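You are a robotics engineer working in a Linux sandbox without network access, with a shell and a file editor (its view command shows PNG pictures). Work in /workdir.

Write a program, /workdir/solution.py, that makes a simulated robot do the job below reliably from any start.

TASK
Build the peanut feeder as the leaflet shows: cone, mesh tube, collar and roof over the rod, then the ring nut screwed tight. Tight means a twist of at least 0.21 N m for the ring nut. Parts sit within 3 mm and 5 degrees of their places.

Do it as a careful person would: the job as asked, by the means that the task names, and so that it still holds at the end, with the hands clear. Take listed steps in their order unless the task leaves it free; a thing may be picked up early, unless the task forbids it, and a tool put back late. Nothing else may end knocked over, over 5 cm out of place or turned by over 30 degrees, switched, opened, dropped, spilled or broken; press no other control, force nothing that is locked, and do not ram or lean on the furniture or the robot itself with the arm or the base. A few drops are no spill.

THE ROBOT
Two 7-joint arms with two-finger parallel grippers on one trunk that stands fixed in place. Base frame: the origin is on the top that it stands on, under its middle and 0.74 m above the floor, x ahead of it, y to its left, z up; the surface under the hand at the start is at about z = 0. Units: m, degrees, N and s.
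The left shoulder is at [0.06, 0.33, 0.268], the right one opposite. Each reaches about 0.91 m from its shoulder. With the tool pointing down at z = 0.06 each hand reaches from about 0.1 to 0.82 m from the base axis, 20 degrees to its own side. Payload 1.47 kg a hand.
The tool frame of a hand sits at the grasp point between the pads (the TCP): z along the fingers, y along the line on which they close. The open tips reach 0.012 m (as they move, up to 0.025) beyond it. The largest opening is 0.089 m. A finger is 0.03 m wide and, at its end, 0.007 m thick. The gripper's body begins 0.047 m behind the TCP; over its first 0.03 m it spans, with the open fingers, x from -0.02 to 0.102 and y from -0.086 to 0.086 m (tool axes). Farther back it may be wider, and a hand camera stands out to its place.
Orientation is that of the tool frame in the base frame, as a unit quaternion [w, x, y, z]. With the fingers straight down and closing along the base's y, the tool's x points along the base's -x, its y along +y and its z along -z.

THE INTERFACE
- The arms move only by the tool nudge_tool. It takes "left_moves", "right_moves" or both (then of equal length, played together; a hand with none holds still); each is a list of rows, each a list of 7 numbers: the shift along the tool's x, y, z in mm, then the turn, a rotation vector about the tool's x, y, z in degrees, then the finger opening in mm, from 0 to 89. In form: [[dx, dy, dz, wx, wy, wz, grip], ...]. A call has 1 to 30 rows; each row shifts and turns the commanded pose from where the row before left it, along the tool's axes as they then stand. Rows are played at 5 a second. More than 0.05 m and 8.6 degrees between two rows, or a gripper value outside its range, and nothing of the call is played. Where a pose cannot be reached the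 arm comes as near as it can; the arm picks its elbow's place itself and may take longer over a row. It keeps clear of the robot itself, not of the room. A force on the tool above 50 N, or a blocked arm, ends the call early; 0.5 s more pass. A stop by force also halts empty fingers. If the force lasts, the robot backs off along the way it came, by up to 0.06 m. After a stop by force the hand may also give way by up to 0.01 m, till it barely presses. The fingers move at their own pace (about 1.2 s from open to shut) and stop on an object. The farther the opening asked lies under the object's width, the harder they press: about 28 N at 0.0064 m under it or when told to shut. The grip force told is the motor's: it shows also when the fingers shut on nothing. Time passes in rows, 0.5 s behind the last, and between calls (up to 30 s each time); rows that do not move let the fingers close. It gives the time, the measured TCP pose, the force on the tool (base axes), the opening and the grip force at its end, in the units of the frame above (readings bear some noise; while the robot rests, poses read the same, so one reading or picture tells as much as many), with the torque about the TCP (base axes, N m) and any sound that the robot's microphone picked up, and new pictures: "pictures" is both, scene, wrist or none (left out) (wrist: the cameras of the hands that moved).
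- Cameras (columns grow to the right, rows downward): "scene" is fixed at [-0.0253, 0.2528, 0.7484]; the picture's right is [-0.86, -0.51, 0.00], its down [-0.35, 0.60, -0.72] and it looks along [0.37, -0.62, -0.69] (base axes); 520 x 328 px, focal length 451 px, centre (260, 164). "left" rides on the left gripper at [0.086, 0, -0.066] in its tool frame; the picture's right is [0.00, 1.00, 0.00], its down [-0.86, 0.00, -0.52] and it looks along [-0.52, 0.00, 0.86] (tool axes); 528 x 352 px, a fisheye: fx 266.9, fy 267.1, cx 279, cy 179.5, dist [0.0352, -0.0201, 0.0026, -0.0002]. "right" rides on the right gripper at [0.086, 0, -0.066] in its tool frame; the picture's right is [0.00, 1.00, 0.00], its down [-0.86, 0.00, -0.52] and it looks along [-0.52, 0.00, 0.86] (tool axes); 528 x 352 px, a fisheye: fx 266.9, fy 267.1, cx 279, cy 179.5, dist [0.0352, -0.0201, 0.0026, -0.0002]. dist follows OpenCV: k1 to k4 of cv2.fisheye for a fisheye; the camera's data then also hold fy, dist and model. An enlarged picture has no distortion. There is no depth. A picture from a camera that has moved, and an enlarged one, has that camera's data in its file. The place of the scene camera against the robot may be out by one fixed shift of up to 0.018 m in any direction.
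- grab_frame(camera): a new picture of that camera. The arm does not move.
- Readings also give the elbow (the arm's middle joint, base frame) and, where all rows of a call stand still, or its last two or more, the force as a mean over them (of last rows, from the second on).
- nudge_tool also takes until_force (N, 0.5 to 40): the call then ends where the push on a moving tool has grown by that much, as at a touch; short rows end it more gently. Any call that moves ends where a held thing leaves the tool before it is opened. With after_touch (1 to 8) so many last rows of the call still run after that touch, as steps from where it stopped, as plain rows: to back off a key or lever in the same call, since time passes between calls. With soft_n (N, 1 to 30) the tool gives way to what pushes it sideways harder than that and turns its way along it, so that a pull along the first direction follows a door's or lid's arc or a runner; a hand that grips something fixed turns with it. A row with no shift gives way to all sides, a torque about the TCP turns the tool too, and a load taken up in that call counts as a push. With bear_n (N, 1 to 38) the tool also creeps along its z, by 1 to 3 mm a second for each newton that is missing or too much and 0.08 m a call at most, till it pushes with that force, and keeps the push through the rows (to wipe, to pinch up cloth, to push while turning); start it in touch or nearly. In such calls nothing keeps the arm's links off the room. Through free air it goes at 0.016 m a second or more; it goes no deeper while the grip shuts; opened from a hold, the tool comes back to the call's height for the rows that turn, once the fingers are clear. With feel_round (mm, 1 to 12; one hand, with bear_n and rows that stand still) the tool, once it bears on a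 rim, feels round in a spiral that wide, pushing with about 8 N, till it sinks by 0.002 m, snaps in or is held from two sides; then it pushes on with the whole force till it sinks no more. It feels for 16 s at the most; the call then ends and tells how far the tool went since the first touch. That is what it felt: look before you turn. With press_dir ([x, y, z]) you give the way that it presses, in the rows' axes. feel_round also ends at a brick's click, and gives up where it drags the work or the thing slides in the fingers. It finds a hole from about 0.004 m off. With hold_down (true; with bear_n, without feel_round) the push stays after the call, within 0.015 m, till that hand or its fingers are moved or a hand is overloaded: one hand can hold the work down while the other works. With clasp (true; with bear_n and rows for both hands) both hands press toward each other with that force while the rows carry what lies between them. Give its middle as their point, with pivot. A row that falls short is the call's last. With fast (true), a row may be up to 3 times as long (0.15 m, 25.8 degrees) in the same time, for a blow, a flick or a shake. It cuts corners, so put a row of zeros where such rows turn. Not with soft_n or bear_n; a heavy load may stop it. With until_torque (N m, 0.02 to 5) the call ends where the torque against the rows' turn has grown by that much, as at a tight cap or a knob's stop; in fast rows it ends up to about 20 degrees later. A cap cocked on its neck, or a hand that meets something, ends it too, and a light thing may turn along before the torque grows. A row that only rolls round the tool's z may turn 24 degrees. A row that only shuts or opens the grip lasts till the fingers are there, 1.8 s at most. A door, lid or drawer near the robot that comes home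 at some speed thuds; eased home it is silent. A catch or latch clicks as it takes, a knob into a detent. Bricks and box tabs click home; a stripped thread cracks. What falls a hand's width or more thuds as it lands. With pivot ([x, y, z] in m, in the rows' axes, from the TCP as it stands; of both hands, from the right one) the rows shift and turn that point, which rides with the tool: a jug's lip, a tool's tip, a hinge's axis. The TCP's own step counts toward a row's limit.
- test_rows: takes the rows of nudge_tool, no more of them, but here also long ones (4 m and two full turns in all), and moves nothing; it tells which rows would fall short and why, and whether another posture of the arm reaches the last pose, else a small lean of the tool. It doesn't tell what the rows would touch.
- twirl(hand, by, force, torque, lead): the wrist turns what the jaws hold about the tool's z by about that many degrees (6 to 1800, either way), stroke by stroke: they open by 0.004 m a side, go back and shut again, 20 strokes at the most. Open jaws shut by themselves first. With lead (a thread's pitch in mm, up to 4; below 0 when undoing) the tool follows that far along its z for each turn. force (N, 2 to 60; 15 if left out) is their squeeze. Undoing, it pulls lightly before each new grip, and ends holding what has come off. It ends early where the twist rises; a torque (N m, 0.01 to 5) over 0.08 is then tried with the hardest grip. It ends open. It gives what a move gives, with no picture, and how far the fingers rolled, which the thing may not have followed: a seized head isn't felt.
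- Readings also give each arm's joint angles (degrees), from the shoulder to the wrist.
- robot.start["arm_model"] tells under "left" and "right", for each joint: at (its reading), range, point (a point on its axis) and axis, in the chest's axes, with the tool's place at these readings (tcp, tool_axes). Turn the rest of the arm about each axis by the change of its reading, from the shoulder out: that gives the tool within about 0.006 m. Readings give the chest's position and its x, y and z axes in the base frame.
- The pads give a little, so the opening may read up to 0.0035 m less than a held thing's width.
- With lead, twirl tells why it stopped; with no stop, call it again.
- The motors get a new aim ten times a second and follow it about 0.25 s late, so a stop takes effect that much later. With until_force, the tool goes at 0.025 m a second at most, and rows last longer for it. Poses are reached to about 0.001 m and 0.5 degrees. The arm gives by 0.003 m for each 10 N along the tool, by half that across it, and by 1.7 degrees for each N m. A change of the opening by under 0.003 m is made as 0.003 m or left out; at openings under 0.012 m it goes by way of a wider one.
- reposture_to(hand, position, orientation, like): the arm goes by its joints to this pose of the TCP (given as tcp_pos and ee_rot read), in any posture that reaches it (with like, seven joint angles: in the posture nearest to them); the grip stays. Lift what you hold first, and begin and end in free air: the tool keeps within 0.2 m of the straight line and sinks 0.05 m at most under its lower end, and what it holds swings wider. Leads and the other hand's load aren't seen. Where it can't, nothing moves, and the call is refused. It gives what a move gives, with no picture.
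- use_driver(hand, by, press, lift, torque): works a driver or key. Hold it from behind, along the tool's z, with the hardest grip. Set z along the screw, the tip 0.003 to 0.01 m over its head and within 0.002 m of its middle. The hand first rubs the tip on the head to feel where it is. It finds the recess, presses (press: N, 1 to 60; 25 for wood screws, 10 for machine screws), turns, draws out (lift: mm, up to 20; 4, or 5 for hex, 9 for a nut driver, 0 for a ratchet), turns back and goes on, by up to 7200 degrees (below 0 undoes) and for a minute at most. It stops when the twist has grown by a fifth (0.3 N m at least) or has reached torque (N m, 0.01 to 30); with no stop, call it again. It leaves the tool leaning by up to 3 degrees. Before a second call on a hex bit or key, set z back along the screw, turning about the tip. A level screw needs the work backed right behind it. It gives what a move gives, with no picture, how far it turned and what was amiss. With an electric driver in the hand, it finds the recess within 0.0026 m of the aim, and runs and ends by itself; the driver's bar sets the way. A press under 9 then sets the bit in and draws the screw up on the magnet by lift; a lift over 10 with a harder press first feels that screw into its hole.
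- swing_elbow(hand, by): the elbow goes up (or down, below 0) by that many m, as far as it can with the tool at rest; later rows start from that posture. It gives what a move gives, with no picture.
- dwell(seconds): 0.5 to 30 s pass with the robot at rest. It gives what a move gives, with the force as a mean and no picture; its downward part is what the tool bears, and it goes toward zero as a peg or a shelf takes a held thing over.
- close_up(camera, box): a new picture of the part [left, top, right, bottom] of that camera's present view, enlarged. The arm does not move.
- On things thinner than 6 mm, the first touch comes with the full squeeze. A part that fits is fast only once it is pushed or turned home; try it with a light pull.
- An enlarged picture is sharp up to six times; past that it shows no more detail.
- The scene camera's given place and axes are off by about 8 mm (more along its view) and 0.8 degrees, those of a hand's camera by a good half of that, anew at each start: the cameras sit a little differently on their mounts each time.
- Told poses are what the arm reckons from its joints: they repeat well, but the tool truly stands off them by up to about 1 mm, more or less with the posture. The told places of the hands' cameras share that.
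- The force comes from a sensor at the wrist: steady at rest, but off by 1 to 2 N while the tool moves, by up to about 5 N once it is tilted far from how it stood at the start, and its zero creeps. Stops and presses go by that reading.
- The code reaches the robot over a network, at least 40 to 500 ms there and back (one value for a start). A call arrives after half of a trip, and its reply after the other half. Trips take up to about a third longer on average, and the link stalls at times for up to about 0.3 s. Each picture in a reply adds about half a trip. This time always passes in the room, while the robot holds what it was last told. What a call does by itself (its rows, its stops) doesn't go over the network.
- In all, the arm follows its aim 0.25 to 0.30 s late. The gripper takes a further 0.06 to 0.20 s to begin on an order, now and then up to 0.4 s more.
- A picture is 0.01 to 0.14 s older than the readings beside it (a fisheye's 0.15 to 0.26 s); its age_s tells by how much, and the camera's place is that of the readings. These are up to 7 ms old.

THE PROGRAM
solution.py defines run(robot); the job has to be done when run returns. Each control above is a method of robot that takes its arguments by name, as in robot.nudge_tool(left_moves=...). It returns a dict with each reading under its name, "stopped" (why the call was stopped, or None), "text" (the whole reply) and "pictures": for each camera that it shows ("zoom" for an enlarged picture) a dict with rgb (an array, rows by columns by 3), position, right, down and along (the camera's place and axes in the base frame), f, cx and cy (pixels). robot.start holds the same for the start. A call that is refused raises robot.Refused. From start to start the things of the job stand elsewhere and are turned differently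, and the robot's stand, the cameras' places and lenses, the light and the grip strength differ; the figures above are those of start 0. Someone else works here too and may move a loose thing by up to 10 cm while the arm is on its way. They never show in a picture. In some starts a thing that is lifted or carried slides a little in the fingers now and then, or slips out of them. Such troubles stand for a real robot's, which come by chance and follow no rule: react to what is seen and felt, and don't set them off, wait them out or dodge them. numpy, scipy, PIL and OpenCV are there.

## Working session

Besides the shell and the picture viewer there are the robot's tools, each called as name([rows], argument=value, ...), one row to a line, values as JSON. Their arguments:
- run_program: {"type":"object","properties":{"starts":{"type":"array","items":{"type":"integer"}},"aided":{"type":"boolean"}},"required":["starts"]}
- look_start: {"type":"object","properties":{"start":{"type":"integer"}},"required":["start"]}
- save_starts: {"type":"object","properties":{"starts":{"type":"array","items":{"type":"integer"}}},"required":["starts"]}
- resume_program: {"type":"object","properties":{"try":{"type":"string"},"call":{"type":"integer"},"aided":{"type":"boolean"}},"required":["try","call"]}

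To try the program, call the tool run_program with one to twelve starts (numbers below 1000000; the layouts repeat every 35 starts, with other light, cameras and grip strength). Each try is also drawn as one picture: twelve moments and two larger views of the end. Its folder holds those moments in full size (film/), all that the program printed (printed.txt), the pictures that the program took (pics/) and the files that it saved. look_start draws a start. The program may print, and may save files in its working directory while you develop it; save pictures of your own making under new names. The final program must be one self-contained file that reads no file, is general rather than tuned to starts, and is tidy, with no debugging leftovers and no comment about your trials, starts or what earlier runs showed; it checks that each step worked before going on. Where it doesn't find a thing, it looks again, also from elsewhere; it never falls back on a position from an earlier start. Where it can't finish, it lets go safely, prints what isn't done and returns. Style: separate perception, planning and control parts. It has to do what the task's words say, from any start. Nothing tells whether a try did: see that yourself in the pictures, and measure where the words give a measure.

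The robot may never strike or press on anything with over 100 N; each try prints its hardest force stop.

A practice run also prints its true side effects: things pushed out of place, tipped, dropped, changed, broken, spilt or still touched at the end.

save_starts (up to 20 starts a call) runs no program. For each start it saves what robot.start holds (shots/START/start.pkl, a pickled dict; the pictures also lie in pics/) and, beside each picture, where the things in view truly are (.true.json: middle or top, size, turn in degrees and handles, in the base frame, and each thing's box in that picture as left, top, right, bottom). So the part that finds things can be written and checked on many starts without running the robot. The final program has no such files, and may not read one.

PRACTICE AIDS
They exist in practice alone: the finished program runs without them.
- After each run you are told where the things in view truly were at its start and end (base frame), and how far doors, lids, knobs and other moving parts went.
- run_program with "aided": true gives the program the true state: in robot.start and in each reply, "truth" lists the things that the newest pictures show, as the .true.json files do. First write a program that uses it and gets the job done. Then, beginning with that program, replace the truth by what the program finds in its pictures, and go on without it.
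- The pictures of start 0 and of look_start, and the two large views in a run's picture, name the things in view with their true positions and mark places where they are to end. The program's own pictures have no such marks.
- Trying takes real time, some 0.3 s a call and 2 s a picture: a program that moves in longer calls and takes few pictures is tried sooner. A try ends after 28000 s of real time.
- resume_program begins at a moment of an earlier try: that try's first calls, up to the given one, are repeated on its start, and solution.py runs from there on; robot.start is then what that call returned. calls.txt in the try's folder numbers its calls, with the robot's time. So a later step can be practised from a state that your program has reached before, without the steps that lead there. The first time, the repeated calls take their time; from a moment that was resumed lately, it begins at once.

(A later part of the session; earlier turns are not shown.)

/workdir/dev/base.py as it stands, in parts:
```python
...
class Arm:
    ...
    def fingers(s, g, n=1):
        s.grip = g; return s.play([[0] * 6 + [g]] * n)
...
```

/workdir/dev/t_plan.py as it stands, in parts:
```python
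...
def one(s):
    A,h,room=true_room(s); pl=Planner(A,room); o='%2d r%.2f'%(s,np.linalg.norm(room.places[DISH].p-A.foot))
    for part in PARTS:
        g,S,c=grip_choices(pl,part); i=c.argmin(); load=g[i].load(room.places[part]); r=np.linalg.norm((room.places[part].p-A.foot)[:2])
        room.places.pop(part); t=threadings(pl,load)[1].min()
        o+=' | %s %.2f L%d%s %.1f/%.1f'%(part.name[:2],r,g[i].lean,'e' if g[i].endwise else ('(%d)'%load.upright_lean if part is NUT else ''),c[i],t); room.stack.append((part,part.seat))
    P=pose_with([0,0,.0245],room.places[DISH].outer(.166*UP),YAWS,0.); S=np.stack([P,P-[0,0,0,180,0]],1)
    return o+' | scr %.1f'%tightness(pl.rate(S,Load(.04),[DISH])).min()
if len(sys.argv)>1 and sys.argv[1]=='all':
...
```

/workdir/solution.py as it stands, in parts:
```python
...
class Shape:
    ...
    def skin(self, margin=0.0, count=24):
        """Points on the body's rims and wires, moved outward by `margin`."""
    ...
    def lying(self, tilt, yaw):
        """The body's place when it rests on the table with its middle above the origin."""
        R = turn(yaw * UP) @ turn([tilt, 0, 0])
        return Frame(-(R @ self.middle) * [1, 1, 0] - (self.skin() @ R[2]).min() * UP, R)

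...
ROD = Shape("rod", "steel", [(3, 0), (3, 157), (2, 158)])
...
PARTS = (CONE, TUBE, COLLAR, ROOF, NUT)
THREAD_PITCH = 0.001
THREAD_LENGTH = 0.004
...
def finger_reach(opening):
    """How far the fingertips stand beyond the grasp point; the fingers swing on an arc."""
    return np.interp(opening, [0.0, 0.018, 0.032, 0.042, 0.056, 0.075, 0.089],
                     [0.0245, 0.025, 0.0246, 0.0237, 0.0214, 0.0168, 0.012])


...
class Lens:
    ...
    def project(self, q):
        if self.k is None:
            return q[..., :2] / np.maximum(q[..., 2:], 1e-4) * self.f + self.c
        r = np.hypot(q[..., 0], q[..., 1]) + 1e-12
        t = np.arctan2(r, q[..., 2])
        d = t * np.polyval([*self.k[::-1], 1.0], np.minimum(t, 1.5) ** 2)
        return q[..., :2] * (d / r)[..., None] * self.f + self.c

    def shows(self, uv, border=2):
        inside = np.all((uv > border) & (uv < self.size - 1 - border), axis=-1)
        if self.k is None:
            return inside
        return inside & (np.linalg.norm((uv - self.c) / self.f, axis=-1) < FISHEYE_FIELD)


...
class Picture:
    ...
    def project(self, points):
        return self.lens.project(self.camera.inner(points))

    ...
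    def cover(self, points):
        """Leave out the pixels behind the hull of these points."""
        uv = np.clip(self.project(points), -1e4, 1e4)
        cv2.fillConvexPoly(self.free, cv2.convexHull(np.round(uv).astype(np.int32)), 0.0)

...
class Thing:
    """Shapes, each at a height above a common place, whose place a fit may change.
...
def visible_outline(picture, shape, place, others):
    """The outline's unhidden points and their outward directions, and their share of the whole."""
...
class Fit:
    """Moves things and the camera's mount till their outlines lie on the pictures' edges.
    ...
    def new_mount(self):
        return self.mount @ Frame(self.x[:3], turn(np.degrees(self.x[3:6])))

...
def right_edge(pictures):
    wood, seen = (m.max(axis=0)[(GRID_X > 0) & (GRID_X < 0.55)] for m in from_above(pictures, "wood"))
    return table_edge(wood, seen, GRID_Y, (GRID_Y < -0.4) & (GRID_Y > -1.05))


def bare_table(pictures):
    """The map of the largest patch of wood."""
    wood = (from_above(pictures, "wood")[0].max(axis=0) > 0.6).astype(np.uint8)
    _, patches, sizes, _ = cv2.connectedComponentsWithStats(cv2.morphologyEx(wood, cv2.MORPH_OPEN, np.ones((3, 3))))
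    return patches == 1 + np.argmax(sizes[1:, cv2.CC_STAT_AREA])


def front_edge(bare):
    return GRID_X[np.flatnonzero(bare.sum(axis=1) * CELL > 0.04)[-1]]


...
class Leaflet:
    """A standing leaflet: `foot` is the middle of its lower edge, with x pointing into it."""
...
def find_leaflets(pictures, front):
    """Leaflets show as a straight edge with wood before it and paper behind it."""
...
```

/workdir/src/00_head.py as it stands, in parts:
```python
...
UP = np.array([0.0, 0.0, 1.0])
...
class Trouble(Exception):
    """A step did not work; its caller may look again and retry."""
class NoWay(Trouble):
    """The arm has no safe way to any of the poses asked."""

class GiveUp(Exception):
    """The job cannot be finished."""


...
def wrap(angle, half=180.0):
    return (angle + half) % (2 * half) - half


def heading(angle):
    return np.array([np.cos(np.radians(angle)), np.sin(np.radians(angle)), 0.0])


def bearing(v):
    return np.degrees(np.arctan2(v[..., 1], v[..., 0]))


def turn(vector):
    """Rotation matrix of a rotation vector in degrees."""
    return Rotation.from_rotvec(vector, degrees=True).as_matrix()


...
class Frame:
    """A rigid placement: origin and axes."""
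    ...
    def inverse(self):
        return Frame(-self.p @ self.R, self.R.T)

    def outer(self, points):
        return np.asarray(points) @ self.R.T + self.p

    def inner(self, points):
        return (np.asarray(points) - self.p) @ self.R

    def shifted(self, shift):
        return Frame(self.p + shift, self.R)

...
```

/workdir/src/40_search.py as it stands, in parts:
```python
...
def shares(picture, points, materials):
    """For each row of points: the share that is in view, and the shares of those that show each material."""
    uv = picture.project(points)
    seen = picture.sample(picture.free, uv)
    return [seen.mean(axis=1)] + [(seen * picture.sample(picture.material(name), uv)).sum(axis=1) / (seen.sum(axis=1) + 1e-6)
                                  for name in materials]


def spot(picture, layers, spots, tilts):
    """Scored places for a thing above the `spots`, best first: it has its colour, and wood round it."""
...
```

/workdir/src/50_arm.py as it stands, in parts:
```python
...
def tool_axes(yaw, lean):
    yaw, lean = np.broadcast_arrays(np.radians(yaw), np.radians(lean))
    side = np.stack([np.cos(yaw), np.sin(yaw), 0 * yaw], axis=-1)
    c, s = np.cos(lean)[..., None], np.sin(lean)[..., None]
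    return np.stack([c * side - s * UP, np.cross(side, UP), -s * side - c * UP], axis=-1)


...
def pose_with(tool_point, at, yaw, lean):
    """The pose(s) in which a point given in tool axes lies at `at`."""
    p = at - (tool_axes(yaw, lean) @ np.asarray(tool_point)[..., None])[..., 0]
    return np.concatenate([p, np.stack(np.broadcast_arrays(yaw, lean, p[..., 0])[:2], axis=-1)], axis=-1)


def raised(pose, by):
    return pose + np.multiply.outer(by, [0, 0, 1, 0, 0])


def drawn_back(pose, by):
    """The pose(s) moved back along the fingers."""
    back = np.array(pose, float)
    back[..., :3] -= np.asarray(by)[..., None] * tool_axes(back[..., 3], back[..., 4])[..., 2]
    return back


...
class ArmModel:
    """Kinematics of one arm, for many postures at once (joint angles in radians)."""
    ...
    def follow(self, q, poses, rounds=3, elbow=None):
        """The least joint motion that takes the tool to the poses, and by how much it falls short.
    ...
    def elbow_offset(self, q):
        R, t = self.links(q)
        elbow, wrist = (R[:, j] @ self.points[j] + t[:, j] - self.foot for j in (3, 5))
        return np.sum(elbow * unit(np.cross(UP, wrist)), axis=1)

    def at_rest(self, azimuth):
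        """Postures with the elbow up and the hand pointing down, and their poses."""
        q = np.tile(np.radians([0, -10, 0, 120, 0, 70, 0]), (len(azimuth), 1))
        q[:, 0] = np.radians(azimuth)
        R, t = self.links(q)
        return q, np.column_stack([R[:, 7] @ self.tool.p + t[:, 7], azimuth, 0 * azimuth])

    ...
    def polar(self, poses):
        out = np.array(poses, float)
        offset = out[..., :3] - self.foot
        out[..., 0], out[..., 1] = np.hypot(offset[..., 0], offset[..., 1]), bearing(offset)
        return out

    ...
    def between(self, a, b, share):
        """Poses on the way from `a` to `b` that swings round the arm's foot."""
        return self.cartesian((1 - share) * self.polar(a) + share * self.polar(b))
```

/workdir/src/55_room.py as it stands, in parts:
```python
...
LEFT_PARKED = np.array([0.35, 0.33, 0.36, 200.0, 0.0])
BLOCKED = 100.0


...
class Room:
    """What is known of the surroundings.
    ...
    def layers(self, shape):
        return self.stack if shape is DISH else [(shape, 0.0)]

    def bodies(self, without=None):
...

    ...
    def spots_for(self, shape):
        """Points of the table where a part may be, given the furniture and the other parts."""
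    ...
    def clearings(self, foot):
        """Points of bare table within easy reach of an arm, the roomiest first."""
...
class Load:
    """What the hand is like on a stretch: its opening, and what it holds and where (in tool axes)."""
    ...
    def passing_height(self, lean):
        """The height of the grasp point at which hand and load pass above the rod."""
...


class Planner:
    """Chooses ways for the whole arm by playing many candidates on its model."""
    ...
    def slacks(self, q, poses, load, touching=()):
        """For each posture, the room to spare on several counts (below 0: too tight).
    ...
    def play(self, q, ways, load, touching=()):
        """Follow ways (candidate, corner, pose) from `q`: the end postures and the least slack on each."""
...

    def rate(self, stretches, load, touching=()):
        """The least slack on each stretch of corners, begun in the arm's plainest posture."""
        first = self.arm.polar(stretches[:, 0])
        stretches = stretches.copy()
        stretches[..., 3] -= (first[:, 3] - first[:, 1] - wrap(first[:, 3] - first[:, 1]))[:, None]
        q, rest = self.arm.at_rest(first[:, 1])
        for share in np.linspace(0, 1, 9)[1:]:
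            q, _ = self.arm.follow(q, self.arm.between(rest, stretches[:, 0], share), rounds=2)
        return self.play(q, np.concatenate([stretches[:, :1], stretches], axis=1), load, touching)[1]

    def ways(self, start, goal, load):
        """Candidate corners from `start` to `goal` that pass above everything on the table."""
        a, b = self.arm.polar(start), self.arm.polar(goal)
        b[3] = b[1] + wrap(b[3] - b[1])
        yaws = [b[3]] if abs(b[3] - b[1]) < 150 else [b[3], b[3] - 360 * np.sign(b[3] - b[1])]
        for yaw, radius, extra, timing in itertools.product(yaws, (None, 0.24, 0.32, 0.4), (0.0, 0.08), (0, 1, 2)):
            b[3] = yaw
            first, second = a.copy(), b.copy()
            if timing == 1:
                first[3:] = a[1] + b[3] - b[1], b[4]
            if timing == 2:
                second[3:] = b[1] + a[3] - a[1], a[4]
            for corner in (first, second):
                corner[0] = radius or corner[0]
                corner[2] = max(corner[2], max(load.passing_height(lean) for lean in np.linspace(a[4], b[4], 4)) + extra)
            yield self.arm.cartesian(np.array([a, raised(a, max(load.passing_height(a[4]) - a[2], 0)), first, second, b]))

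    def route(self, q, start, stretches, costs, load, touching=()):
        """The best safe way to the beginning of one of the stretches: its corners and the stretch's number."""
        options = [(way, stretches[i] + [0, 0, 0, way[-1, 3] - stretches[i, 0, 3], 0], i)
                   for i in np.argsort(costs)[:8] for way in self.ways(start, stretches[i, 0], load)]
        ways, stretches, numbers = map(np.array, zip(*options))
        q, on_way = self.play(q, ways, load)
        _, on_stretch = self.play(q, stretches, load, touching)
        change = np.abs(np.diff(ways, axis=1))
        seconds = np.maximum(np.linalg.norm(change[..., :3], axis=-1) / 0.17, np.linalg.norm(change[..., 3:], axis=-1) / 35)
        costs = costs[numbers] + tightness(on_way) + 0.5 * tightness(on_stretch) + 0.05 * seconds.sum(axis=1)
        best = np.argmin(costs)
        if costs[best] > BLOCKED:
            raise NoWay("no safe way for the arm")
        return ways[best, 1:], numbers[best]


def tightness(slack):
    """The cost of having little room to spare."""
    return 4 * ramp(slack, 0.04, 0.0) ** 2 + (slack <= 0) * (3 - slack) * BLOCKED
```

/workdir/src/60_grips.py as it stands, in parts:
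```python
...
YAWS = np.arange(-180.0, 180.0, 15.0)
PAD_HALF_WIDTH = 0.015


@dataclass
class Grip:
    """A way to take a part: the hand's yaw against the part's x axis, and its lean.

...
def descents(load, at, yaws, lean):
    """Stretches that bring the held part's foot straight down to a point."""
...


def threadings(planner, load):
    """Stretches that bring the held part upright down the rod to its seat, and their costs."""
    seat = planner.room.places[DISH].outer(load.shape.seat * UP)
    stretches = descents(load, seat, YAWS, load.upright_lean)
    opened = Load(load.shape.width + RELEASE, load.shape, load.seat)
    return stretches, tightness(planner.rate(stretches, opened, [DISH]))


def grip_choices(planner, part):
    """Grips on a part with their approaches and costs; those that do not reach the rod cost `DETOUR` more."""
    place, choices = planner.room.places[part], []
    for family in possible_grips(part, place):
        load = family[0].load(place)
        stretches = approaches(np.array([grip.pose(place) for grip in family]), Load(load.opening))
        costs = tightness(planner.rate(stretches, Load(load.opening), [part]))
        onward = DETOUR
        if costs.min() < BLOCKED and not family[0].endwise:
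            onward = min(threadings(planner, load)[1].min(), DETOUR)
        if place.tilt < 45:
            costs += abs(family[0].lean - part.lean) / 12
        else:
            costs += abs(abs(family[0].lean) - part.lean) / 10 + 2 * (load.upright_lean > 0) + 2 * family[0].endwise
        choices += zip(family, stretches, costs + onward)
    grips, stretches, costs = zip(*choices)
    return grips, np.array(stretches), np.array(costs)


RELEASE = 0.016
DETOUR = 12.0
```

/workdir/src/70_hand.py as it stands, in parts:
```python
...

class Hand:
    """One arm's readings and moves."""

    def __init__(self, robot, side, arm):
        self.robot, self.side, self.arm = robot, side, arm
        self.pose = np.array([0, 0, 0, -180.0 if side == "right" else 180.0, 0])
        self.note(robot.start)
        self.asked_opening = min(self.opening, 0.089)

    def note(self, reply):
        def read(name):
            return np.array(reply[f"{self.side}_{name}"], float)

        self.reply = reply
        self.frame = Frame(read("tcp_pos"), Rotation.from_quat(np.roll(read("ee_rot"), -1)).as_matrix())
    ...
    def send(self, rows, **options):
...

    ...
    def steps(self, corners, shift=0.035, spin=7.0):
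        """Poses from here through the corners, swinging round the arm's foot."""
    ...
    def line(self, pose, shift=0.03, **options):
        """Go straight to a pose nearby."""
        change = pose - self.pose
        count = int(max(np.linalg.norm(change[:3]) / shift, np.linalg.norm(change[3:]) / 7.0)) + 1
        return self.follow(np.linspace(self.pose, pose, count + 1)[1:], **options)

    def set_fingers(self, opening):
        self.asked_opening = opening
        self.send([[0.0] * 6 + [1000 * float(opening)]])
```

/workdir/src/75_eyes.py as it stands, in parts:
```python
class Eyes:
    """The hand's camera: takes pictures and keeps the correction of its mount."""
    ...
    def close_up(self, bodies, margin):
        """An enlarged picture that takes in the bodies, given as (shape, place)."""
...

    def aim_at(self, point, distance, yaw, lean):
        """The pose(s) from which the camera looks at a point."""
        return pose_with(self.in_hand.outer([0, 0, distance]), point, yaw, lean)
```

```bash
cd /workdir && python3 - <<'EOF'
p='src/50_arm.py'; s=open(p).read()
s=s.replace('''    def at_rest(self, azimuth):''','''    def swivels(self, q, poses, elbow):
        """Postures on the way from `q` to those with the same poses and the elbow at another offset."""
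        for offset in np.linspace(self.elbow_offset(q), elbow, 9)[1:]:
            q = self.follow(q, poses, elbow=offset)[0]
            yield q

    def at_rest(self, azimuth):''')
open(p,'w').write(s)
p='src/55_room.py'; s=open(p).read()
old=s[s.index("    def rate("):s.index("    def ways(")]
s=s.replace(old,'''    def rate(self, stretches, load, touching=()):
        """The cost of each stretch of corners; if all are tight, other elbow places are tried."""
        first = self.arm.polar(stretches[:, 0])
        stretches = np.concatenate([stretches[:, :1], stretches], axis=1)
        stretches[..., 3] -= (first[:, 3] - first[:, 1] - wrap(first[:, 3] - first[:, 1]))[:, None]
        q, rest = self.arm.at_rest(first[:, 1])
        for share in np.linspace(0, 1, 9)[1:]:
            q, _ = self.arm.follow(q, self.arm.between(rest, stretches[:, 0], share), rounds=2)
        costs = tightness(self.play(q, stretches, load, touching)[1])
        for elbow in ELBOW_OFFSETS if costs.min() > TIGHT else ():
            swivelled = self.arm.follow(q, stretches[:, 0], rounds=8, elbow=elbow)[0]
            costs = np.minimum(costs, 1 + tightness(self.play(swivelled, stretches, load, touching)[1]))
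        return costs

''')
old=s[s.index("    def route("):s.index("def tightness")]
s=s.replace(old,'''    def route(self, q, start, stretches, costs, load, touching=()):
        """The best safe route to the beginning of one of the stretches.

        Returns postures that first swing the elbow (often none), the corners, and the stretch's number.
        """
        options = [(way, stretches[i] + [0, 0, 0, way[-1, 3] - stretches[i, 0, 3], 0], i)
                   for i in np.argsort(costs)[:6] for way in self.ways(start, stretches[i, 0], load)]
        ways, stretches, numbers = map(np.array, zip(*options))
        change = np.abs(np.diff(ways, axis=1))
        seconds = np.maximum(np.linalg.norm(change[..., :3], axis=-1) / 0.17, np.linalg.norm(change[..., 3:], axis=-1) / 35)
        best = BLOCKED, None
        for elbow in (None, *ELBOW_OFFSETS):
            swing, extra = [], 0.0
            if elbow is not None:
                swing = np.vstack(list(self.arm.swivels(q[None], start[None], elbow)))
                extra = 1 + tightness(min(s.min() for s in self.slacks(swing, np.tile(start, (len(swing), 1)), load).values()))
            if extra < BLOCKED:
                arrived, on_way = self.play(swing[-1] if len(swing) else q, ways, load)
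                tight = tightness(on_way) + 0.5 * tightness(self.play(arrived, stretches, load, touching)[1])
                total = costs[numbers] + tight + extra + 0.05 * seconds.sum(axis=1)
                i = np.argmin(total)
                if total[i] < best[0]:
                    best = total[i], (swing, ways[i, 1:], numbers[i])
                if tight[i] < TIGHT and total[i] < costs.min() + 2 * TIGHT:
                    break
        if best[1] is None:
            raise NoWay("no safe way for the arm")
        return best[1]

    def way_up(self, q, start, load, touching):
        """Corners that take the hand from the table to passing height: straight up, or along the fingers."""
        clear = raised(start, 0.02)
        height = max(load.passing_height(start[4]) - clear[2], 0)
        slopes = np.tan(np.radians(np.clip(start[4], -50, 50))) * np.array([0, 0.5, 1])
        ways = np.array([[start, clear, raised(clear, height) + [*(slope * height * heading(start[3])), 0, 0]] for slope in slopes])
        q = self.arm.follow(q[None], clear[None])[0]
        return ways[np.argmin(tightness(self.play(q, ways[:, 1:], load, touching)[1]) + [0, 0.2, 0.4]), 1:]


''')
s=s.replace("BLOCKED = 100.0\n","ELBOW_OFFSETS = (0.0, 0.1, -0.1, 0.2, -0.2, 0.27)\nTIGHT, BLOCKED = 3.0, 100.0\n")
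open(p,'w').write(s)
p='src/60_grips.py'; s=open(p).read()
s=s.replace("tightness(planner.rate(stretches, opened, [DISH]))","planner.rate(stretches, opened, [DISH])").replace("tightness(planner.rate(stretches, Load(load.opening), [part]))","planner.rate(stretches, Load(load.opening), [part])")
s=s.replace("\n\nRELEASE = 0.016\nDETOUR = 12.0\n",'''

def layings(planner, load, lean):
    """Stretches that set the held part down in a clearing, turned so that it is easy to take again."""
    rest = Frame(np.zeros(3), tool_axes(0.0, lean) @ load.seat.R)
    foot = -(rest.R @ load.shape.middle) * [1, 1, 0] - (load.shape.skin() @ rest.R[2]).min() * UP
    stretches, costs = [], []
    for rank, clearing in enumerate(planner.room.clearings(planner.arm.foot)):
        stretches.append(descents(load, clearing + np.array([turn(yaw * UP) @ foot for yaw in YAWS]), YAWS, lean))
        astray = wrap(bearing(rest.R[:, 2]) + YAWS - bearing(clearing - planner.arm.foot))
        costs.append(0.3 * rank + (rest.tilt > 45) * np.abs(astray) / 30)
    stretches = np.concatenate(stretches)
    return stretches, np.concatenate(costs) + planner.rate(stretches, load)


def screwing_pose(feeder, yaw, foot_height):
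    """The hand above the nut, its fingertips just clear of the nut's body."""
    return pose_with([0, 0, finger_reach(0.005)], feeder.outer((foot_height + NUT.profile[-1, 1] + 0.002) * UP), yaw, 0.0)


def strokes(planner):
    """Stretches that come down over the nut and turn through one stroke, and their costs."""
    poses = screwing_pose(planner.room.places[DISH], YAWS, NUT.seat)
    stretches = np.stack([raised(poses, 0.06), poses, poses - [0, 0, 0, STROKE, 0]], axis=1)
    return stretches, planner.rate(stretches, Load(CLEAR_OF_RING), [DISH])


def viewpoints(planner, camera, load, point, yaw, lean, distance, above_axis):
    """Poses that show a point `above_axis` degrees up in the picture; they cost more the less they are as wished."""
    turns, leans, nearer = np.array(list(itertools.product(
        range(-180, 180, 20), (0, -12, 12, -25, 25, -45), (0, 0.06, -0.05, -0.1)))).T
    ray = turn([above_axis, 0, 0])[:, 2]
    poses = pose_with(camera.outer(np.outer(distance - nearer, ray)), point, yaw + turns, lean + leans)
    high = poses[:, 2] > [load.passing_height(angle) for angle in poses[:, 4]]
    costs = np.abs(turns) / 50 + np.abs(leans) / 15 + np.abs(nearer) * 8
    return poses[high, None], costs[high] + planner.rate(poses[high, None], load)
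''')
s=s.replace("PAD_HALF_WIDTH = 0.015\n","PAD_HALF_WIDTH = 0.015\nRELEASE = 0.016\nCLEAR_OF_RING = 0.04\nSTROKE = 90.0\nDETOUR = 12.0\n")
open(p,'w').write(s)

p='src/70_hand.py'; s=open(p).read()
s=s.replace('''        change = pose - self.pose
        count = int(max(np.linalg.norm(change[:3]) / shift, np.linalg.norm(change[3:]) / 7.0)) + 1
        return self.follow(np.linspace(self.pose, pose, count + 1)[1:], **options)
''','''        change = pose - self.pose
        change[3] = wrap(change[3])
        count = int(max(np.linalg.norm(change[:3]) / shift, np.linalg.norm(change[3:]) / 7.0)) + 1
        return self.follow(np.linspace(self.pose, self.pose + change, count + 1)[1:], **options)

    def is_at(self, pose, within=0.004):
        return np.linalg.norm((pose - self.pose)[:3]) < within and np.abs(wrap((pose - self.pose)[3:])).max() < 2

    def roll(self, angle, step, **options):
        """Turn about the fingers' direction, clockwise seen from behind."""
        count = max(int(np.ceil(abs(angle) / step)), 2)
        return self.send([[0.0] * 5 + [float(angle) / count, 1000 * float(self.asked_opening)]] * count, **options)

    def swing_through(self, postures):
        """Go through postures that share the present pose."""
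        position, orientation = (self.reply[f"{self.side}_{name}"] for name in ("tcp_pos", "ee_rot"))
        for k, q in enumerate(postures, 1):
            if np.degrees(np.abs(q - self.q).max()) > (12 if k < len(postures) else 4):
                self.note(self.robot.reposture_to(hand=self.side, position=position, orientation=orientation,
                                                  like=np.degrees(q).tolist()))
''')
open(p,'w').write(s)
p='src/75_eyes.py'; s=open(p).read()
s=s[:s.index("\n    def aim_at")]+'''
    def fit(self, things, pictures, reach, obstacles=()):
        reaches = [reach * 0.5 ** k for k in range(4) if reach * 0.5 ** k > 0.0015] + [0.0015, 0.001]
        return Fit(things, pictures, self.mount, self.certainty, obstacles).run(reaches)
'''
open(p,'w').write(s)
EOF
cat > src/77_scout.py <<'EOF'


class Scout:
    """Keeps the room's record of the parts up to date, from where the hand stands."""
    GOOD_MATCH = 0.45

    def __init__(self, eyes, room):
        self.eyes, self.hand, self.room = eyes, eyes.hand, room
        self.close_ups = {}

    def held(self):
        load = self.hand.held
        return [(load.shape, self.hand.frame @ load.seat)] if load else []

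    def standing(self, shape, place, doubt):
        """A thing on the table, free to slide and turn."""
        upright = place.tilt < 45
        return Thing(self.room.layers(shape), place,
                     (doubt, doubt, 0.0007, 0.3, 0.3, 0.01) if upright and shape is not NUT else (doubt, doubt, 0.0007, 1, 1, 15),
                     measured=(DISH, ROD, ROOF) if shape is DISH else None)

    def confirm(self, shape, place, doubt=0.006):
        """Measure a thing in a close-up, if it is about at `place`."""
        thing = self.standing(shape, place, doubt)
        picture = self.eyes.close_up(thing.bodies(), doubt + 0.004)
        self.eyes.fit([thing], [picture], doubt, self.room.bodies(without=shape) + self.held())
        if thing.match < self.GOOD_MATCH or thing.in_view < 0.25:
            return False
        self.room.places[shape], self.close_ups[shape] = thing.place, picture
        return True

    def look(self, tilts=1):
        """Take a picture, and find in it the parts that are missing or have been moved."""
        picture = self.eyes.picture()
        for shape, place in self.held():
            picture.cover(place.outer(shape.skin(0.002)))
        away = [shape for shape, _ in self.room.stack[1:] + self.held()]
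        for shape in (s for s in (DISH, CONE, COLLAR, ROOF, TUBE, NUT) if s not in away):
            spots, known = self.room.spots_for(shape), self.room.places.get(shape)
            if known:
                middle = known.outer(shape.middle) * [1, 1, 0]
                gaps = np.linalg.norm(spots - middle, axis=1)
                here = spot(picture, self.room.layers(shape), spots[gaps < 0.012], [round(known.tilt)])
                if next(here, [0])[0] > 0.3:
                    continue
                spots = spots[(gaps > 0.012) & (gaps < 0.14)]
            for score, place in itertools.islice(spot(picture, self.room.layers(shape), spots, shape.rests[:tilts]), 3):
                if score < 0.4 or self.confirm(shape, place):
                    break
        return picture

    def calibrate(self, pictures):
        """Correct the camera's mount from close-ups of the dish taken from several sides."""
        dish = self.standing(DISH, self.room.places[DISH], 0.02)
        dish.doubt = (0.02, 0.02, 0.0003, 0.05, 0.05, 0.01)
        fit = self.eyes.fit([dish], pictures, 0.012, self.room.bodies(without=DISH))
        if dish.match < self.GOOD_MATCH:
            return False
        self.eyes.mount, self.eyes.certainty = fit.new_mount, fit.new_certainty
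        for shape, picture in self.close_ups.items():
            old_camera, place = picture.camera, self.room.places[shape]
            new_camera = picture.told @ self.eyes.mount
            ray = new_camera.R @ old_camera.inner(place.p)
            thing = self.standing(shape, Frame(new_camera.p + ray * (place.p[2] - new_camera.p[2]) / ray[2], place.R), 0.004)
            self.eyes.fit([thing], [picture], 0.003)
            self.room.places[shape] = thing.place
        return True

    def measure_over_rod(self):
        """Measure how the held part sits in the hand, and the rod under it as far as it shows."""
        load, frame = self.hand.held, self.hand.frame
        gripped = Frame(load.shape.hold * UP)
        sideways = 3 if load.shape is NUT else 1
        part = Thing([(load.shape, -load.shape.hold)], frame @ load.seat @ gripped,
                     (0.004, 0.0005, 0.004, sideways, 6, sideways), frame.R)
        feeder = self.standing(DISH, self.room.places[DISH], 0.001)
        picture = self.eyes.close_up(part.bodies(), 0.025)
        self.eyes.fit([part], [picture], 0.008)
        self.eyes.fit([part, feeder], [picture], 0.003)
        if part.match < 0.35:
            raise Trouble(f"the {load.shape.name} does not show in the hand as it should")
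        load.seat = frame.inverse() @ part.place @ gripped.inverse()
        self.room.places[DISH] = feeder.place

    def measure_on_feeder(self, part, height):
        """The place of a part that should be on the rod, or None if it does not show there."""
        feeder = self.standing(DISH, self.room.places[DISH], 0.004)
        top = Thing([(part, 0.0)], feeder.place @ Frame(height * UP), (0.004, 0.004, 0.0015, 2, 2, 15 if part is NUT else 0.01))
        picture = self.eyes.close_up(top.bodies() + feeder.bodies() * (part is not NUT), 0.02 if part is NUT else 0.008)
        if part is NUT:
            top.place = best_turned(picture, part, top.place)
        self.eyes.fit([feeder, top], [picture], 0.006, self.room.bodies(without=DISH))
        if feeder.match > self.GOOD_MATCH:
            self.room.places[DISH] = feeder.place
        return top.place if top.match > 0.3 else None
EOF
cat >> src/40_search.py <<'EOF'


def best_turned(picture, shape, place):
    """The place turned about its axis, and shifted a little, so that the shape covers most of its colour."""
    places = [place @ Frame(np.array([x, y, 0]), turn(yaw * UP))
              for yaw in range(0, 180, 10) for x, y in itertools.product((-0.002, 0, 0.002), repeat=2)]
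    points = np.array([p.outer(shape.skin(-0.0015)) for p in places])
    return places[np.argmax(shares(picture, points, [shape.material])[1])]
EOF
cat > src/80_moves.py <<'EOF'


class Mover:
    """The working hand's skills. Each checks its outcome and raises Trouble if that is wrong."""

    def __init__(self, hand, planner, scout):
        self.hand, self.planner, self.scout, self.room = hand, planner, scout, planner.room

    def check_hold(self):
        hand = self.hand
        if hand.held and hand.opening < 0.003:
            part, place = hand.held.shape, hand.frame @ hand.held.seat
            hand.held, hand.asked_opening = None, IDLE_OPENING
            raise Slipped(part, place)

    def go(self, pose, **options):
        """A straight move in free air."""
        stopped = self.hand.line(pose, **options)
        self.check_hold()
        if stopped or not self.hand.is_at(pose):
            raise Trouble(f"the hand did not get through ({stopped or 'fell short'})")

    def rise(self):
        """Leave the table or the feeder upward."""
        hand = self.hand
        if hand.pose[2] > hand.load.passing_height(hand.pose[4]) - 0.005:
            return
        centre = hand.frame.outer(hand.held.seat.p if hand.held else [0, 0, 0.02])
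        if DISH in self.room.places and np.linalg.norm((centre - self.room.places[DISH].p)[:2]) < 0.04:
            corners = [raised(hand.pose, hand.load.passing_height(hand.pose[4]) - hand.pose[2])]
        else:
            corners = self.planner.way_up(hand.q, hand.pose, hand.load, ())
        hand.follow(hand.steps(corners, shift=0.02))
        self.check_hold()

    def travel(self, stretches, costs, touching=()):
        """Go to the beginning of the best stretch that can be reached, and return its number."""
        hand, costs = self.hand, costs.copy()
        for _ in range(3):
            self.rise()
            swing, corners, number = self.planner.route(hand.q, hand.pose, stretches, costs, hand.load, touching)
            hand.swing_through(swing)
            stopped = hand.follow(hand.steps(corners))
            self.check_hold()
            if not stopped and hand.is_at(corners[-1]):
                return number
            costs[number] += DETOUR
        raise Trouble("the arm does not get where it should")

    def view(self, point, yaw, lean, distance, above_axis=20):
        """Put the camera where it sees a point, as nearly in the wished way as there is room for."""
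        self.travel(*viewpoints(self.planner, self.scout.eyes.in_hand, self.hand.load, point, yaw, lean, distance, above_axis))

    def view_feeder(self, yaw, lean):
        self.view(self.room.places[DISH].outer((self.room.stack[-1][1] / 2) * UP), yaw, lean, 0.33)

    def hover_over(self, part):
        """Go above a part, making sure that it has not been moved meanwhile, and return the grip to use."""
        for _ in range(3):
            grips, stretches, costs = grip_choices(self.planner, part)
            self.rise()
            self.hand.asked_opening = grips[0].opening
            number = self.travel(stretches, costs, [part])
            before = dict(self.room.places)
            self.scout.look()
            if all(place is before.get(shape) for shape, place in self.room.places.items()):
                break
        return grips[number]

    def pick(self, part):
        """Take a part and lift it; returns the grip used."""
        hand, grip = self.hand, self.hover_over(part)
        hand.asked_opening = grip.opening
        self.go(drawn_back(grip.pose(self.room.places[part]), 0.05), until_force=10)
        if not self.scout.confirm(part, self.room.places[part]):
            raise Lost(part, self.room.places.pop(part))
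        place = self.room.places[part]
        pose = grip.pose(place)
        self.go(drawn_back(pose, 0.03))
        if part is NUT and pose[2] < 0.04:
            pose = self.feel_table(pose, grip)
        else:
            self.go(pose, shift=0.005, until_force=8)
        hand.line(pose)
        hand.set_fingers(0)
        del self.room.places[part]
        if abs(hand.opening - grip.width + 0.0005) > 0.003:
            hand.set_fingers(grip.opening)
            raise Lost(part, place)
        hand.held = Load(hand.opening, part, hand.frame.inverse() @ place)
        self.rise()
        return grip

    def feel_table(self, pose, grip):
        """Correct the height of a pose at the table by touching it with the open fingers."""
        hand = self.hand
        self.go(raised(pose, 0.004), shift=0.005, until_force=8)
        if not hand.line(raised(pose, -0.005), shift=0.001, until_force=3):
            return pose
        growth = finger_reach(grip.width) - finger_reach(grip.opening)
        return raised(pose, hand.pose[2] - pose[2] + max(growth, 0) * np.cos(np.radians(grip.lean)))

    def lower(self, pose, careful, force):
        """Go straight down, slowly within the `careful` stretch at the end; returns whether it met something."""
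        hand, stopped = self.hand, None
        if hand.pose[2] > pose[2] + careful + 0.002:
            stopped = hand.line(raised(pose, careful), shift=0.005, until_force=force)
        stopped = stopped or hand.line(pose, shift=0.0015, until_force=force)
        self.check_hold()
        return bool(stopped)

    def release(self):
        hand = self.hand
        hand.set_fingers(min(hand.opening + RELEASE, 0.089))
        hand.held = None

    def lay_aside(self, lean):
        """Set the held part down in a clearing."""
        hand, part = self.hand, self.hand.held.shape
        stretches, costs = layings(self.planner, hand.held, lean)
        pose = stretches[self.travel(stretches, costs), -1]
        self.lower(raised(pose, -0.004), 0.012, 3)
        place = hand.frame @ hand.held.seat
        self.release()
        tilt = min(part.rests, key=lambda rest: abs(rest - place.tilt))
        self.room.places[part] = part.lying(tilt, bearing(place.R[:, 2]) + 90).shifted(place.outer(part.middle) * [1, 1, 0])
        self.rise()

    def thread(self):
        """Bring the held part down over the rod, and let go of it on its seat."""
        hand, part = self.hand, self.hand.held.shape
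        stretches, costs = threadings(self.planner, hand.held)
        self.view_feeder(*((stretches[np.argmin(costs), 0, 3], hand.held.upright_lean) if part is not NUT else (hand.pose[3], 0)))
        self.scout.look()
        if not self.scout.confirm(DISH, self.room.places[DISH]):
            raise Lost(DISH, self.room.places.pop(DISH))
        stretches, costs = threadings(self.planner, hand.held)
        self.travel(stretches, costs, [DISH])

        def foot_at(height):
            axis = self.room.places[DISH].outer(ROD.height * UP)
            return pose_with(hand.held.seat.p, axis + (height - ROD.height) * UP, hand.pose[3], hand.held.upright_lean)

        self.go(foot_at(ROD.height + 0.02))
        self.scout.measure_over_rod()
        self.go(foot_at(ROD.height + 0.006))
        hand.line(foot_at(ROD.height + 0.005))
        force = 4 if part is NUT else 7
        met = self.lower(foot_at(max(ROD.height - 0.012, part.seat - 0.004)), 0.02, force)
        if not met and part is not NUT:
            met = self.lower(foot_at(part.seat - 0.004), 0.012, force)
        high = hand.pose[2] - foot_at(part.seat)[2]
        if not met or high > (0.002 if part is NUT else 0.003):
            raise Trouble(f"the {part.name} did not come to rest on its seat ({1000 * high:+.1f} mm)")
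        self.release()

    def screw(self, ring):
        """Run the nut down in quarter turns and tighten it; returns the twist reached.

        The fingers take its ring by the faces and by the rim in turn; only the faces bear the last twist.
        """
        hand = self.hand
        hand.asked_opening = CLEAR_OF_RING
        stretches, costs = strokes(self.planner)
        self.travel(stretches, costs, [DISH])
        first, last = hand.pose[3], hand.pose[3] - STROKE
        quarters, rest = divmod(bearing(ring.R[:, 0]) - last, STROKE)
        yaw, by_faces, snug = last + rest, quarters % 2 == 0, False
        feeder = Frame(ring.p * [1, 1, 0] + self.room.places[DISH].p[2] * UP)
        self.go(raised(screwing_pose(feeder, yaw, NUT.seat), 0.04))
        turned = 0.0
        while turned < 360 * (THREAD_LENGTH / THREAD_PITCH + 3):
            self.go(screwing_pose(feeder, yaw, NUT.seat - min(turned / 360 * THREAD_PITCH, THREAD_LENGTH)), shift=0.01, until_force=8)
            idle = hand.torque[2]
            hand.set_fingers(0)
            if abs(hand.opening - (0.0055 if by_faces else NUT.width)) > 0.003:
                hand.set_fingers(CLEAR_OF_RING)
                raise Trouble("the fingers missed the nut's ring")
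            twist = 0.0
            if by_faces and (snug or turned > 360 * THREAD_LENGTH / THREAD_PITCH - STROKE):
                twist = self.tighten(last, idle)
            else:
                snug |= bool(hand.roll(yaw - last, 12, bear_n=5, until_torque=0.08)) or hand.torque[2] - idle > 0.07
            reached = hand.pose[3]
            hand.set_fingers(CLEAR_OF_RING)
            if twist >= TIGHT_TWIST:
                return twist
            turned += yaw - reached
            if reached < last + 10:
                yaw, by_faces = reached + STROKE, not by_faces
                hand.roll(-STROKE, 23)
            else:
                yaw = reached
        raise Trouble("the nut does not get tight")

    def tighten(self, last_yaw, idle):
        """Turn the nut while pressing on it, so that the dish cannot spin along; returns the twist reached."""
        hand, twist = self.hand, 0.0
        hand.roll(0, 1, bear_n=PRESS)
        if hand.roll(hand.pose[3] - last_yaw, 3.2, bear_n=PRESS, until_torque=0.12):
            hand.roll(0, 1, bear_n=PRESS)
            for step in range(14):
                if twist >= TIGHT_TWIST or hand.pose[3] < last_yaw:
                    break
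                hand.roll(3, 1.5, bear_n=min(PRESS + 2 * max(step - 5, 0), 36))
                twist = hand.torque[2] - idle
        hand.roll(0, 1, bear_n=2)
        return twist
EOF
cat > src/90_job.py <<'EOF'


# ----------------------------------------------------------------------------------------------
# The job
# ----------------------------------------------------------------------------------------------

class Job:
    ATTEMPTS = 8

    def __init__(self, robot):
        self.robot = robot
        self.hand = Hand(robot, "right", ArmModel(robot.start, "right"))
        self.eyes = Eyes(robot, self.hand)
        self.room = Room(right_edge([self.eyes.first]), 0.6, [Leaflet(Frame(np.array([0.41, 0, 0])), 2.0)])
        self.scout = Scout(self.eyes, self.room)
        self.mover = Mover(self.hand, Planner(self.hand.arm, self.room), self.scout)
        self.last_seen = {}

    def azimuth(self, point):
        return bearing(point - self.hand.arm.foot)

    def park_left_arm(self):
        left = Hand(self.robot, "left", ArmModel(self.robot.start, "left"))
        left.follow(left.steps([raised(left.pose, max(LEFT_PARKED[2] - 0.03 - left.pose[2], 0)), LEFT_PARKED]))

    def survey(self):
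        """Look over the table for its bounds, the leaflets and the parts, and correct the camera's mount."""
        self.hand.asked_opening = IDLE_OPENING
        wall, pictures = self.room.right_wall, []
        for x, y, yaw in ((0.26, wall + 0.13, -90), (0.4, wall / 2 + 0.03, 0), (0.28, 0.0, 90)):
            self.mover.view(np.array([x, y, 0]), yaw, -31, 0.47, above_axis=5)
            pictures.append(self.scout.look())
        self.map_room(pictures)
        self.persist(self.calibrate, "measure the dish")
        for picture in pictures:
            picture.camera = picture.told @ self.eyes.mount
        self.map_room(pictures)

    def map_room(self, pictures):
        room = self.room
        room.bare = bare_table(pictures)
        room.right_wall, room.front_wall = right_edge(pictures) or room.right_wall, front_edge(room.bare)
        room.leaflets = find_leaflets(pictures, room.front_wall)

    def calibrate(self):
        self.find(DISH)
        close_ups = []
        for side, lean in ((90, -30), (0, 0), (-90, 25)):
            self.mover.view_feeder(self.azimuth(self.room.places[DISH].p) + side, lean)
            if not self.scout.confirm(DISH, self.room.places[DISH], 0.014):
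                raise Lost(DISH, self.room.places.pop(DISH))
            close_ups.append(self.scout.close_ups[DISH])
        if not self.scout.calibrate(close_ups):
            raise Trouble("the views of the dish do not agree")

    def find(self, shape):
        """Look for a thing where it last was and then all over the table, unless its place is known."""
        points = [np.array([x, y, 0]) for x in (0.18, 0.42) for y in np.linspace(self.room.right_wall + 0.12, 0.08, 4)]
        if shape in self.last_seen:
            last = self.last_seen[shape] * [1, 1, 0]
            points = [last] + sorted(points, key=lambda point: np.linalg.norm(point - last))
        for side, point in itertools.product((0, 80), points):
            if shape in self.room.places:
                return
            try:
                self.mover.view(point, self.azimuth(point) + side, -15, 0.38)
                self.scout.look(tilts=None)
            except NoWay:
                continue
        if shape not in self.room.places:
            raise GiveUp(f"the {shape.name} is nowhere to be seen")

    def persist(self, step, purpose):
        """Repeat a step till it reports no trouble."""
        for _ in range(self.ATTEMPTS):
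            try:
                return step()
            except Trouble as trouble:
                print(f"Trying again to {purpose}: {trouble}.")
                if isinstance(trouble, Lost):
                    self.last_seen[trouble.shape] = trouble.place.p
        raise GiveUp(f"could not {purpose}")

    def add(self, part):
        """Put a part on the feeder and see that it sits right; returns its place."""
        hand, mover = self.hand, self.mover
        self.find(DISH)
        for _ in range(3):
            if hand.held:
                break
            self.find(part)
            grip = mover.pick(part)
            if grip.endwise or threadings(mover.planner, hand.held)[1].min() > DETOUR:
                mover.lay_aside(grip.lean)
        if not hand.held:
            raise Trouble(f"no grip on the {part.name} reaches the rod")
        mover.thread()
        mover.view_feeder(hand.pose[3], 10 if part is NUT else -5)
        place = self.scout.measure_on_feeder(part, part.seat)
        if place is None:
            raise Lost(part, self.room.places[DISH])
        if np.linalg.norm(self.room.places[DISH].inner(place.p) - part.seat * UP) > 0.004 or place.tilt > 5:
            self.room.places[part] = place
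            raise Trouble(f"the {part.name} sits askew")
        self.room.stack.append((part, part.seat))
        return place

    def work(self, to_do):
        self.park_left_arm()
        self.survey()
        for part in PARTS:
            self.find(part)
        for part in PARTS:
            place = self.persist(lambda: self.add(part), f"put on the {part.name}")
            to_do.pop(0)
        twist = self.persist(lambda: self.mover.screw(place), "tighten the nut")
        to_do.pop(0)
        print(f"The feeder is built; the nut was tightened with {twist:.2f} N m.")

    def leave(self):
        """Put down whatever is held and take the hand clear."""
        try:
            if self.hand.held:
                self.mover.lay_aside(self.hand.pose[4])
            self.mover.rise()
            self.hand.line(raised(self.hand.pose, 0.05))
        except (Trouble, self.robot.Refused) as trouble:
            print(f"The hand could not leave as planned: {trouble}.")


def run(robot):
    job = Job(robot)
    to_do = [f"put on the {part.name}" for part in PARTS] + ["tighten the nut"]
    try:
        job.work(to_do)
    except (GiveUp, Trouble, robot.Refused) as reason:
        print(f"Stopped: {reason}. Not done: {', '.join(to_do)}.")
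    job.leave()
EOF
python3 - <<'EOF'
p='/workdir/src/00_head.py'; s=open(p).read()
s=s.replace('''class GiveUp(''','''class Lost(Trouble):
    """A thing is not at the place where it was taken to be."""
    complaint = "is not where it was"

    def __init__(self, shape, place):
        super().__init__(f"the {shape.name} {self.complaint}")
        self.shape, self.place = shape, place


class Slipped(Lost):
    complaint = "slipped out of the fingers"


class GiveUp(''')
open(p,'w').write(s)
p='/workdir/src/70_hand.py'; s=open(p).read()
s=s.replace('''        self.asked_opening = min(self.opening, 0.089)
''','''        self.asked_opening = min(self.opening, 0.089)
        self.held = None

    @property
    def load(self):
        return self.held or Load(self.asked_opening)
''').replace('''class Hand:''','''IDLE_OPENING = 0.014
PRESS = 25.0
TIGHT_TWIST = 0.32


class Hand:''')
open(p,'w').write(s)
EOF
cat > dev/dbg.py <<'EOF'


# ---------------- dev wrapper: logs calls, fits and plans to files
import pickle, time, os, traceback, sys
np.set_printoptions(precision=4,suppress=True,linewidth=200)
_NAMES={'feeder dish':DISH,'feeder cone':CONE,'mesh tube':TUBE,'tube collar':COLLAR,'feeder roof':ROOF,'ring nut':NUT}
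_L=dict(log=[],txt=[],truth={},fits=[],t0=time.process_time())
def _say(*a): _L['txt'].append('[%d] '%(len(_L['log'])-1)+' '.join(str(x) for x in a))
def _mm(v): return np.round(1000*np.array(v),1).tolist()
class _Logged:
    def __init__(s,robot): s._r=robot; s.start=robot.start; s.Refused=robot.Refused; _L['log'].append(('start',{},robot.start))
    def __getattr__(s,name):
        def call(**kw):
            r=getattr(s._r,name)(**kw); _L['log'].append((name,kw,r))
            if r.get('truth'): _L['truth']={_NAMES[t['name']]:t for t in r['truth'] if t['name'] in _NAMES}
            if 'right_tcp_pos' in r and name not in('grab_frame','close_up'):
                f=sys._getframe(1); who=[]
                while f and len(who)<3:
                    if f.f_code.co_name not in('send','follow','line','w','call'): who.append(f.f_code.co_name)
                    f=f.f_back
                rows=kw.get('right_moves') or kw.get('left_moves') or []
                snd=[l[:80] for l in r['text'].split('\n') if 'sound' in l.lower() or 'heard' in l.lower()]
                _say('  ',name[:5],'<'.join(who),len(rows),{k:v for k,v in kw.items() if k in('until_force','bear_n','until_torque','feel_round')} or '','t',r['time'],'p',_mm(r['right_tcp_pos']),'F',r['right_contact_force'],'Tz',r['right_ft_torque'][2],'w',_mm(r['right_grip_width']),(r['stopped'] or '')[:150],snd or '')
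            return r
        return call
def _terr(shape,place):
    t=_L['truth'].get(shape)
    if not t: return ''
    c=place.outer((0.079 if shape is DISH else .0195 if shape is NUT else shape.height/2)*UP)
    return 'err %s tilt %.1f/%s'%(_mm(c-t['centre']),place.tilt,t['tilt'])+(' yaw %.0f/%s'%(bearing(place.R[:,0]),t['yaw']) if shape is NUT else '')
def _wrap(cls,name,after):
    f=getattr(cls,name)
    def w(s,*a,**k):
        r=f(s,*a,**k); after(s,r,*a,**k); return r
    setattr(cls,name,w)
def _fit(s,r,things,pictures,reach,obstacles=()):
    who=sys._getframe(2).f_code.co_name
    for t in things:
        sh,pl=t.bodies()[0]; _say('fit',who,sh.name,_mm(pl.p),'match %.2f view %.2f'%(t.match,t.in_view),_terr(sh,pl))
    if who=='calibrate' and len(pictures)>1: _say('mount',_mm(r.new_mount.p),Rotation.from_matrix(r.new_mount.R).as_rotvec(degrees=True).round(2),'sd',(np.sqrt(np.diag(np.linalg.inv(r.new_certainty)))*np.repeat([1000,57.3],3)).round(2))
    B=[b for t in things for b in t.bodies() if not t.measured or b[0] in t.measured]; A=[b for t in things for b in t.bodies()]+list(obstacles); p=pictures[-1]
    _L['fits'].append((len(_L['log'])-1,who,[(t.layers[0][0].name,round(t.match,2)) for t in things],p.rgb,p.free>.5,[p.project(visible_outline(p,sh,f,[b for b in A if b[0] is not sh])[0]) for sh,f in B]))
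_wrap(Eyes,'fit',_fit)
def _route(s,r,q,start,stretches,costs,load,touching=()):
    sw,c,n=r; q2,sl=s.play(sw[-1] if len(sw) else q,np.vstack([start,c])[None],load); _L['q']=q2[0]
    _say('route to',(c[-1]*[1000,1000,1000,1,1]).round().tolist(),'cost %.1f min %.1f slack %.0f'%(costs[n],costs.min(),1000*sl[0]),'SWING' if len(sw) else '','cpu %.0f'%(time.process_time()-_L['t0']))
_wrap(Planner,'route',_route)
_wrap(Mover,'travel',lambda s,r,*a,**k:_say('arrived; joint miss %.0f'%np.degrees(np.abs(s.hand.q-_L['q']).max()),np.degrees(s.hand.q).round()))
_wrap(Job,'map_room',lambda s,r,*a:_say('room',round(s.room.right_wall,3),round(s.room.front_wall,3),[(l.foot.p[:2].round(3).tolist(),round(bearing(l.foot.R[:,0]))) for l in s.room.leaflets]))
_print=print
def print(*a): _say('PRINT',*a); _print(*a)
_run=run
def run(robot):
    try: _run(_Logged(robot))
    except Exception: _say(traceback.format_exc()); _print(traceback.format_exc()[-400:])
    finally:
        _say('cpu %.0f'%(time.process_time()-_L['t0']))
        pickle.dump(_L['log'],open('log.pkl','wb')); pickle.dump(_L['fits'],open('fits.pkl','wb')); open('dbg.txt','w').write('\n'.join(_L['txt'])+'\n')
EOF
cat > dev/build.sh <<'EOF'
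#!/bin/bash
# build.sh [final|extra.py]
cd /workdir
if [ "$1" = final ]; then cat src/*.py > solution.py; else cat src/*.py dev/dbg.py $1 > solution.py; fi
python3 -c "import solution"; python3 -m pyflakes solution.py 2>/dev/null | head
EOF
bash dev/build.sh; sed -i 's/tightness(pl.rate(S,Load(.04),\[DISH\])).min()/strokes(pl)[1].min()/' dev/t_plan.py; OMP_NUM_THREADS=1 OPENBLAS_NUM_THREADS=1 python3 dev/t_plan.py all 3 14 17 21 22 34
```

```text
 3 r0.19 | co 0.33 L35 0.0/0.0 | me 0.32 L20 0.0/0.0 | co 0.38 L10 1.2/0.0 | ro 0.37 L10 0.4/0.0 | ri 0.29 L15(119) 15.5/308.0 | scr 1.2
14 r0.43 | co 0.38 L35 0.0/0.0 | me 0.20 L20 0.0/0.0 | co 0.28 L10 0.2/0.2 | ro 0.15 L28 3.7/1.6 | ri 0.35 L15(-89) 0.0/0.0 | scr 2.5
17 r0.16 | co 0.15 L35 0.0/0.0 | me 0.37 L20 0.0/0.0 | co 0.30 L10 0.7/0.7 | ro 0.44 L10 0.6/0.2 | ri 0.36 L15(-89) 0.6/0.4 | scr 0.6
21 r0.18 | co 0.34 L35 0.0/0.0 | me 0.39 L28 0.7/0.0 | co 0.26 L10 1.2/1.2 | ro 0.39 L10 1.2/0.8 | ri 0.39 L15(-89) 0.0/0.0 | scr 1.6
22 r0.16 | co 0.37 L35 5.0/1.0 | me 0.36 L20 1.0/1.0 | co 0.42 L10 1.3/1.3 | ro 0.33 L10 1.6/1.2 | ri 0.13 L45e 20.7/307.3 | scr 305.6
34 r0.18 | co 0.28 L35 0.0/0.0 | me 0.17 L20 0.0/0.0 | co 0.36 L10 0.1/0.1 | ro 0.29 L10 0.4/0.0 | ri 0.45 L15e 17.3/334.4 | scr 0.2
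34.85741209983826
```

run_program(starts=[0], aided=true)

```text
start 0: the program ran to its end; ended at 6 s after 2 calls; force stops 0; side effects: none; picture: runs/018_start0/film.png
truly, at the start (base frame, m): feeder dish middle [0.183, -0.13, 0.079], turned 11.0 degrees; feeder cone middle [0.331, -0.283, 0.017], turned 124.0 degrees; mesh tube middle [0.38, -0.13, 0.055], turned 133.0 degrees; tube collar middle [0.25, -0.485, 0.012], turned 93.0 degrees; feeder roof middle [0.381, -0.498, 0.018], turned -177.0 degrees; ring nut middle [0.372, -0.394, 0.007], turned 63.0 degrees; peanut feeder leaflet middle [0.628, -0.221, 0.133], turned -95.0 degrees; bending jig leaflet middle [0.639, 0.35, 0.133], turned -90.0 degrees
truly, at the end (base frame, m): feeder dish middle [0.183, -0.13, 0.079], turned 11.0 degrees; feeder cone middle [0.331, -0.283, 0.017], turned 124.0 degrees; mesh tube middle [0.38, -0.13, 0.055], turned 133.0 degrees; tube collar middle [0.25, -0.485, 0.012], turned 93.0 degrees; feeder roof middle [0.381, -0.498, 0.018], turned -177.0 degrees; ring nut middle [0.372, -0.394, 0.007], turned 63.0 degrees; bending pin middle [0.315, 0.458, 0.028], turned -90.0 degrees; brass roller middle [0.385, 0.486, 0.028], turned -90.0 degrees; brass roller middle [0.45, 0.486, 0.028], turned -90.0 degrees; bending jig leaflet middle [0.639, 0.35, 0.133], turned -90.0 degrees; peanut feeder leaflet middle [0.628, -0.221, 0.133], turned -95.0 degrees; bow former middle [0.435, 0.61, 0.028], turned -90.0 degrees
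solution.py:1012: RuntimeWarning: invalid value encountered in multiply
  return 4 * ramp(slack, 0.04, 0.0) ** 2 + (slack <= 0) * (3 - slack) * BLOCKED
Stopped: no safe way for the arm. Not done: put on the cone, put on the mesh tube, put on the collar, put on the roof, put on the ring nut, tighten the nut.
```

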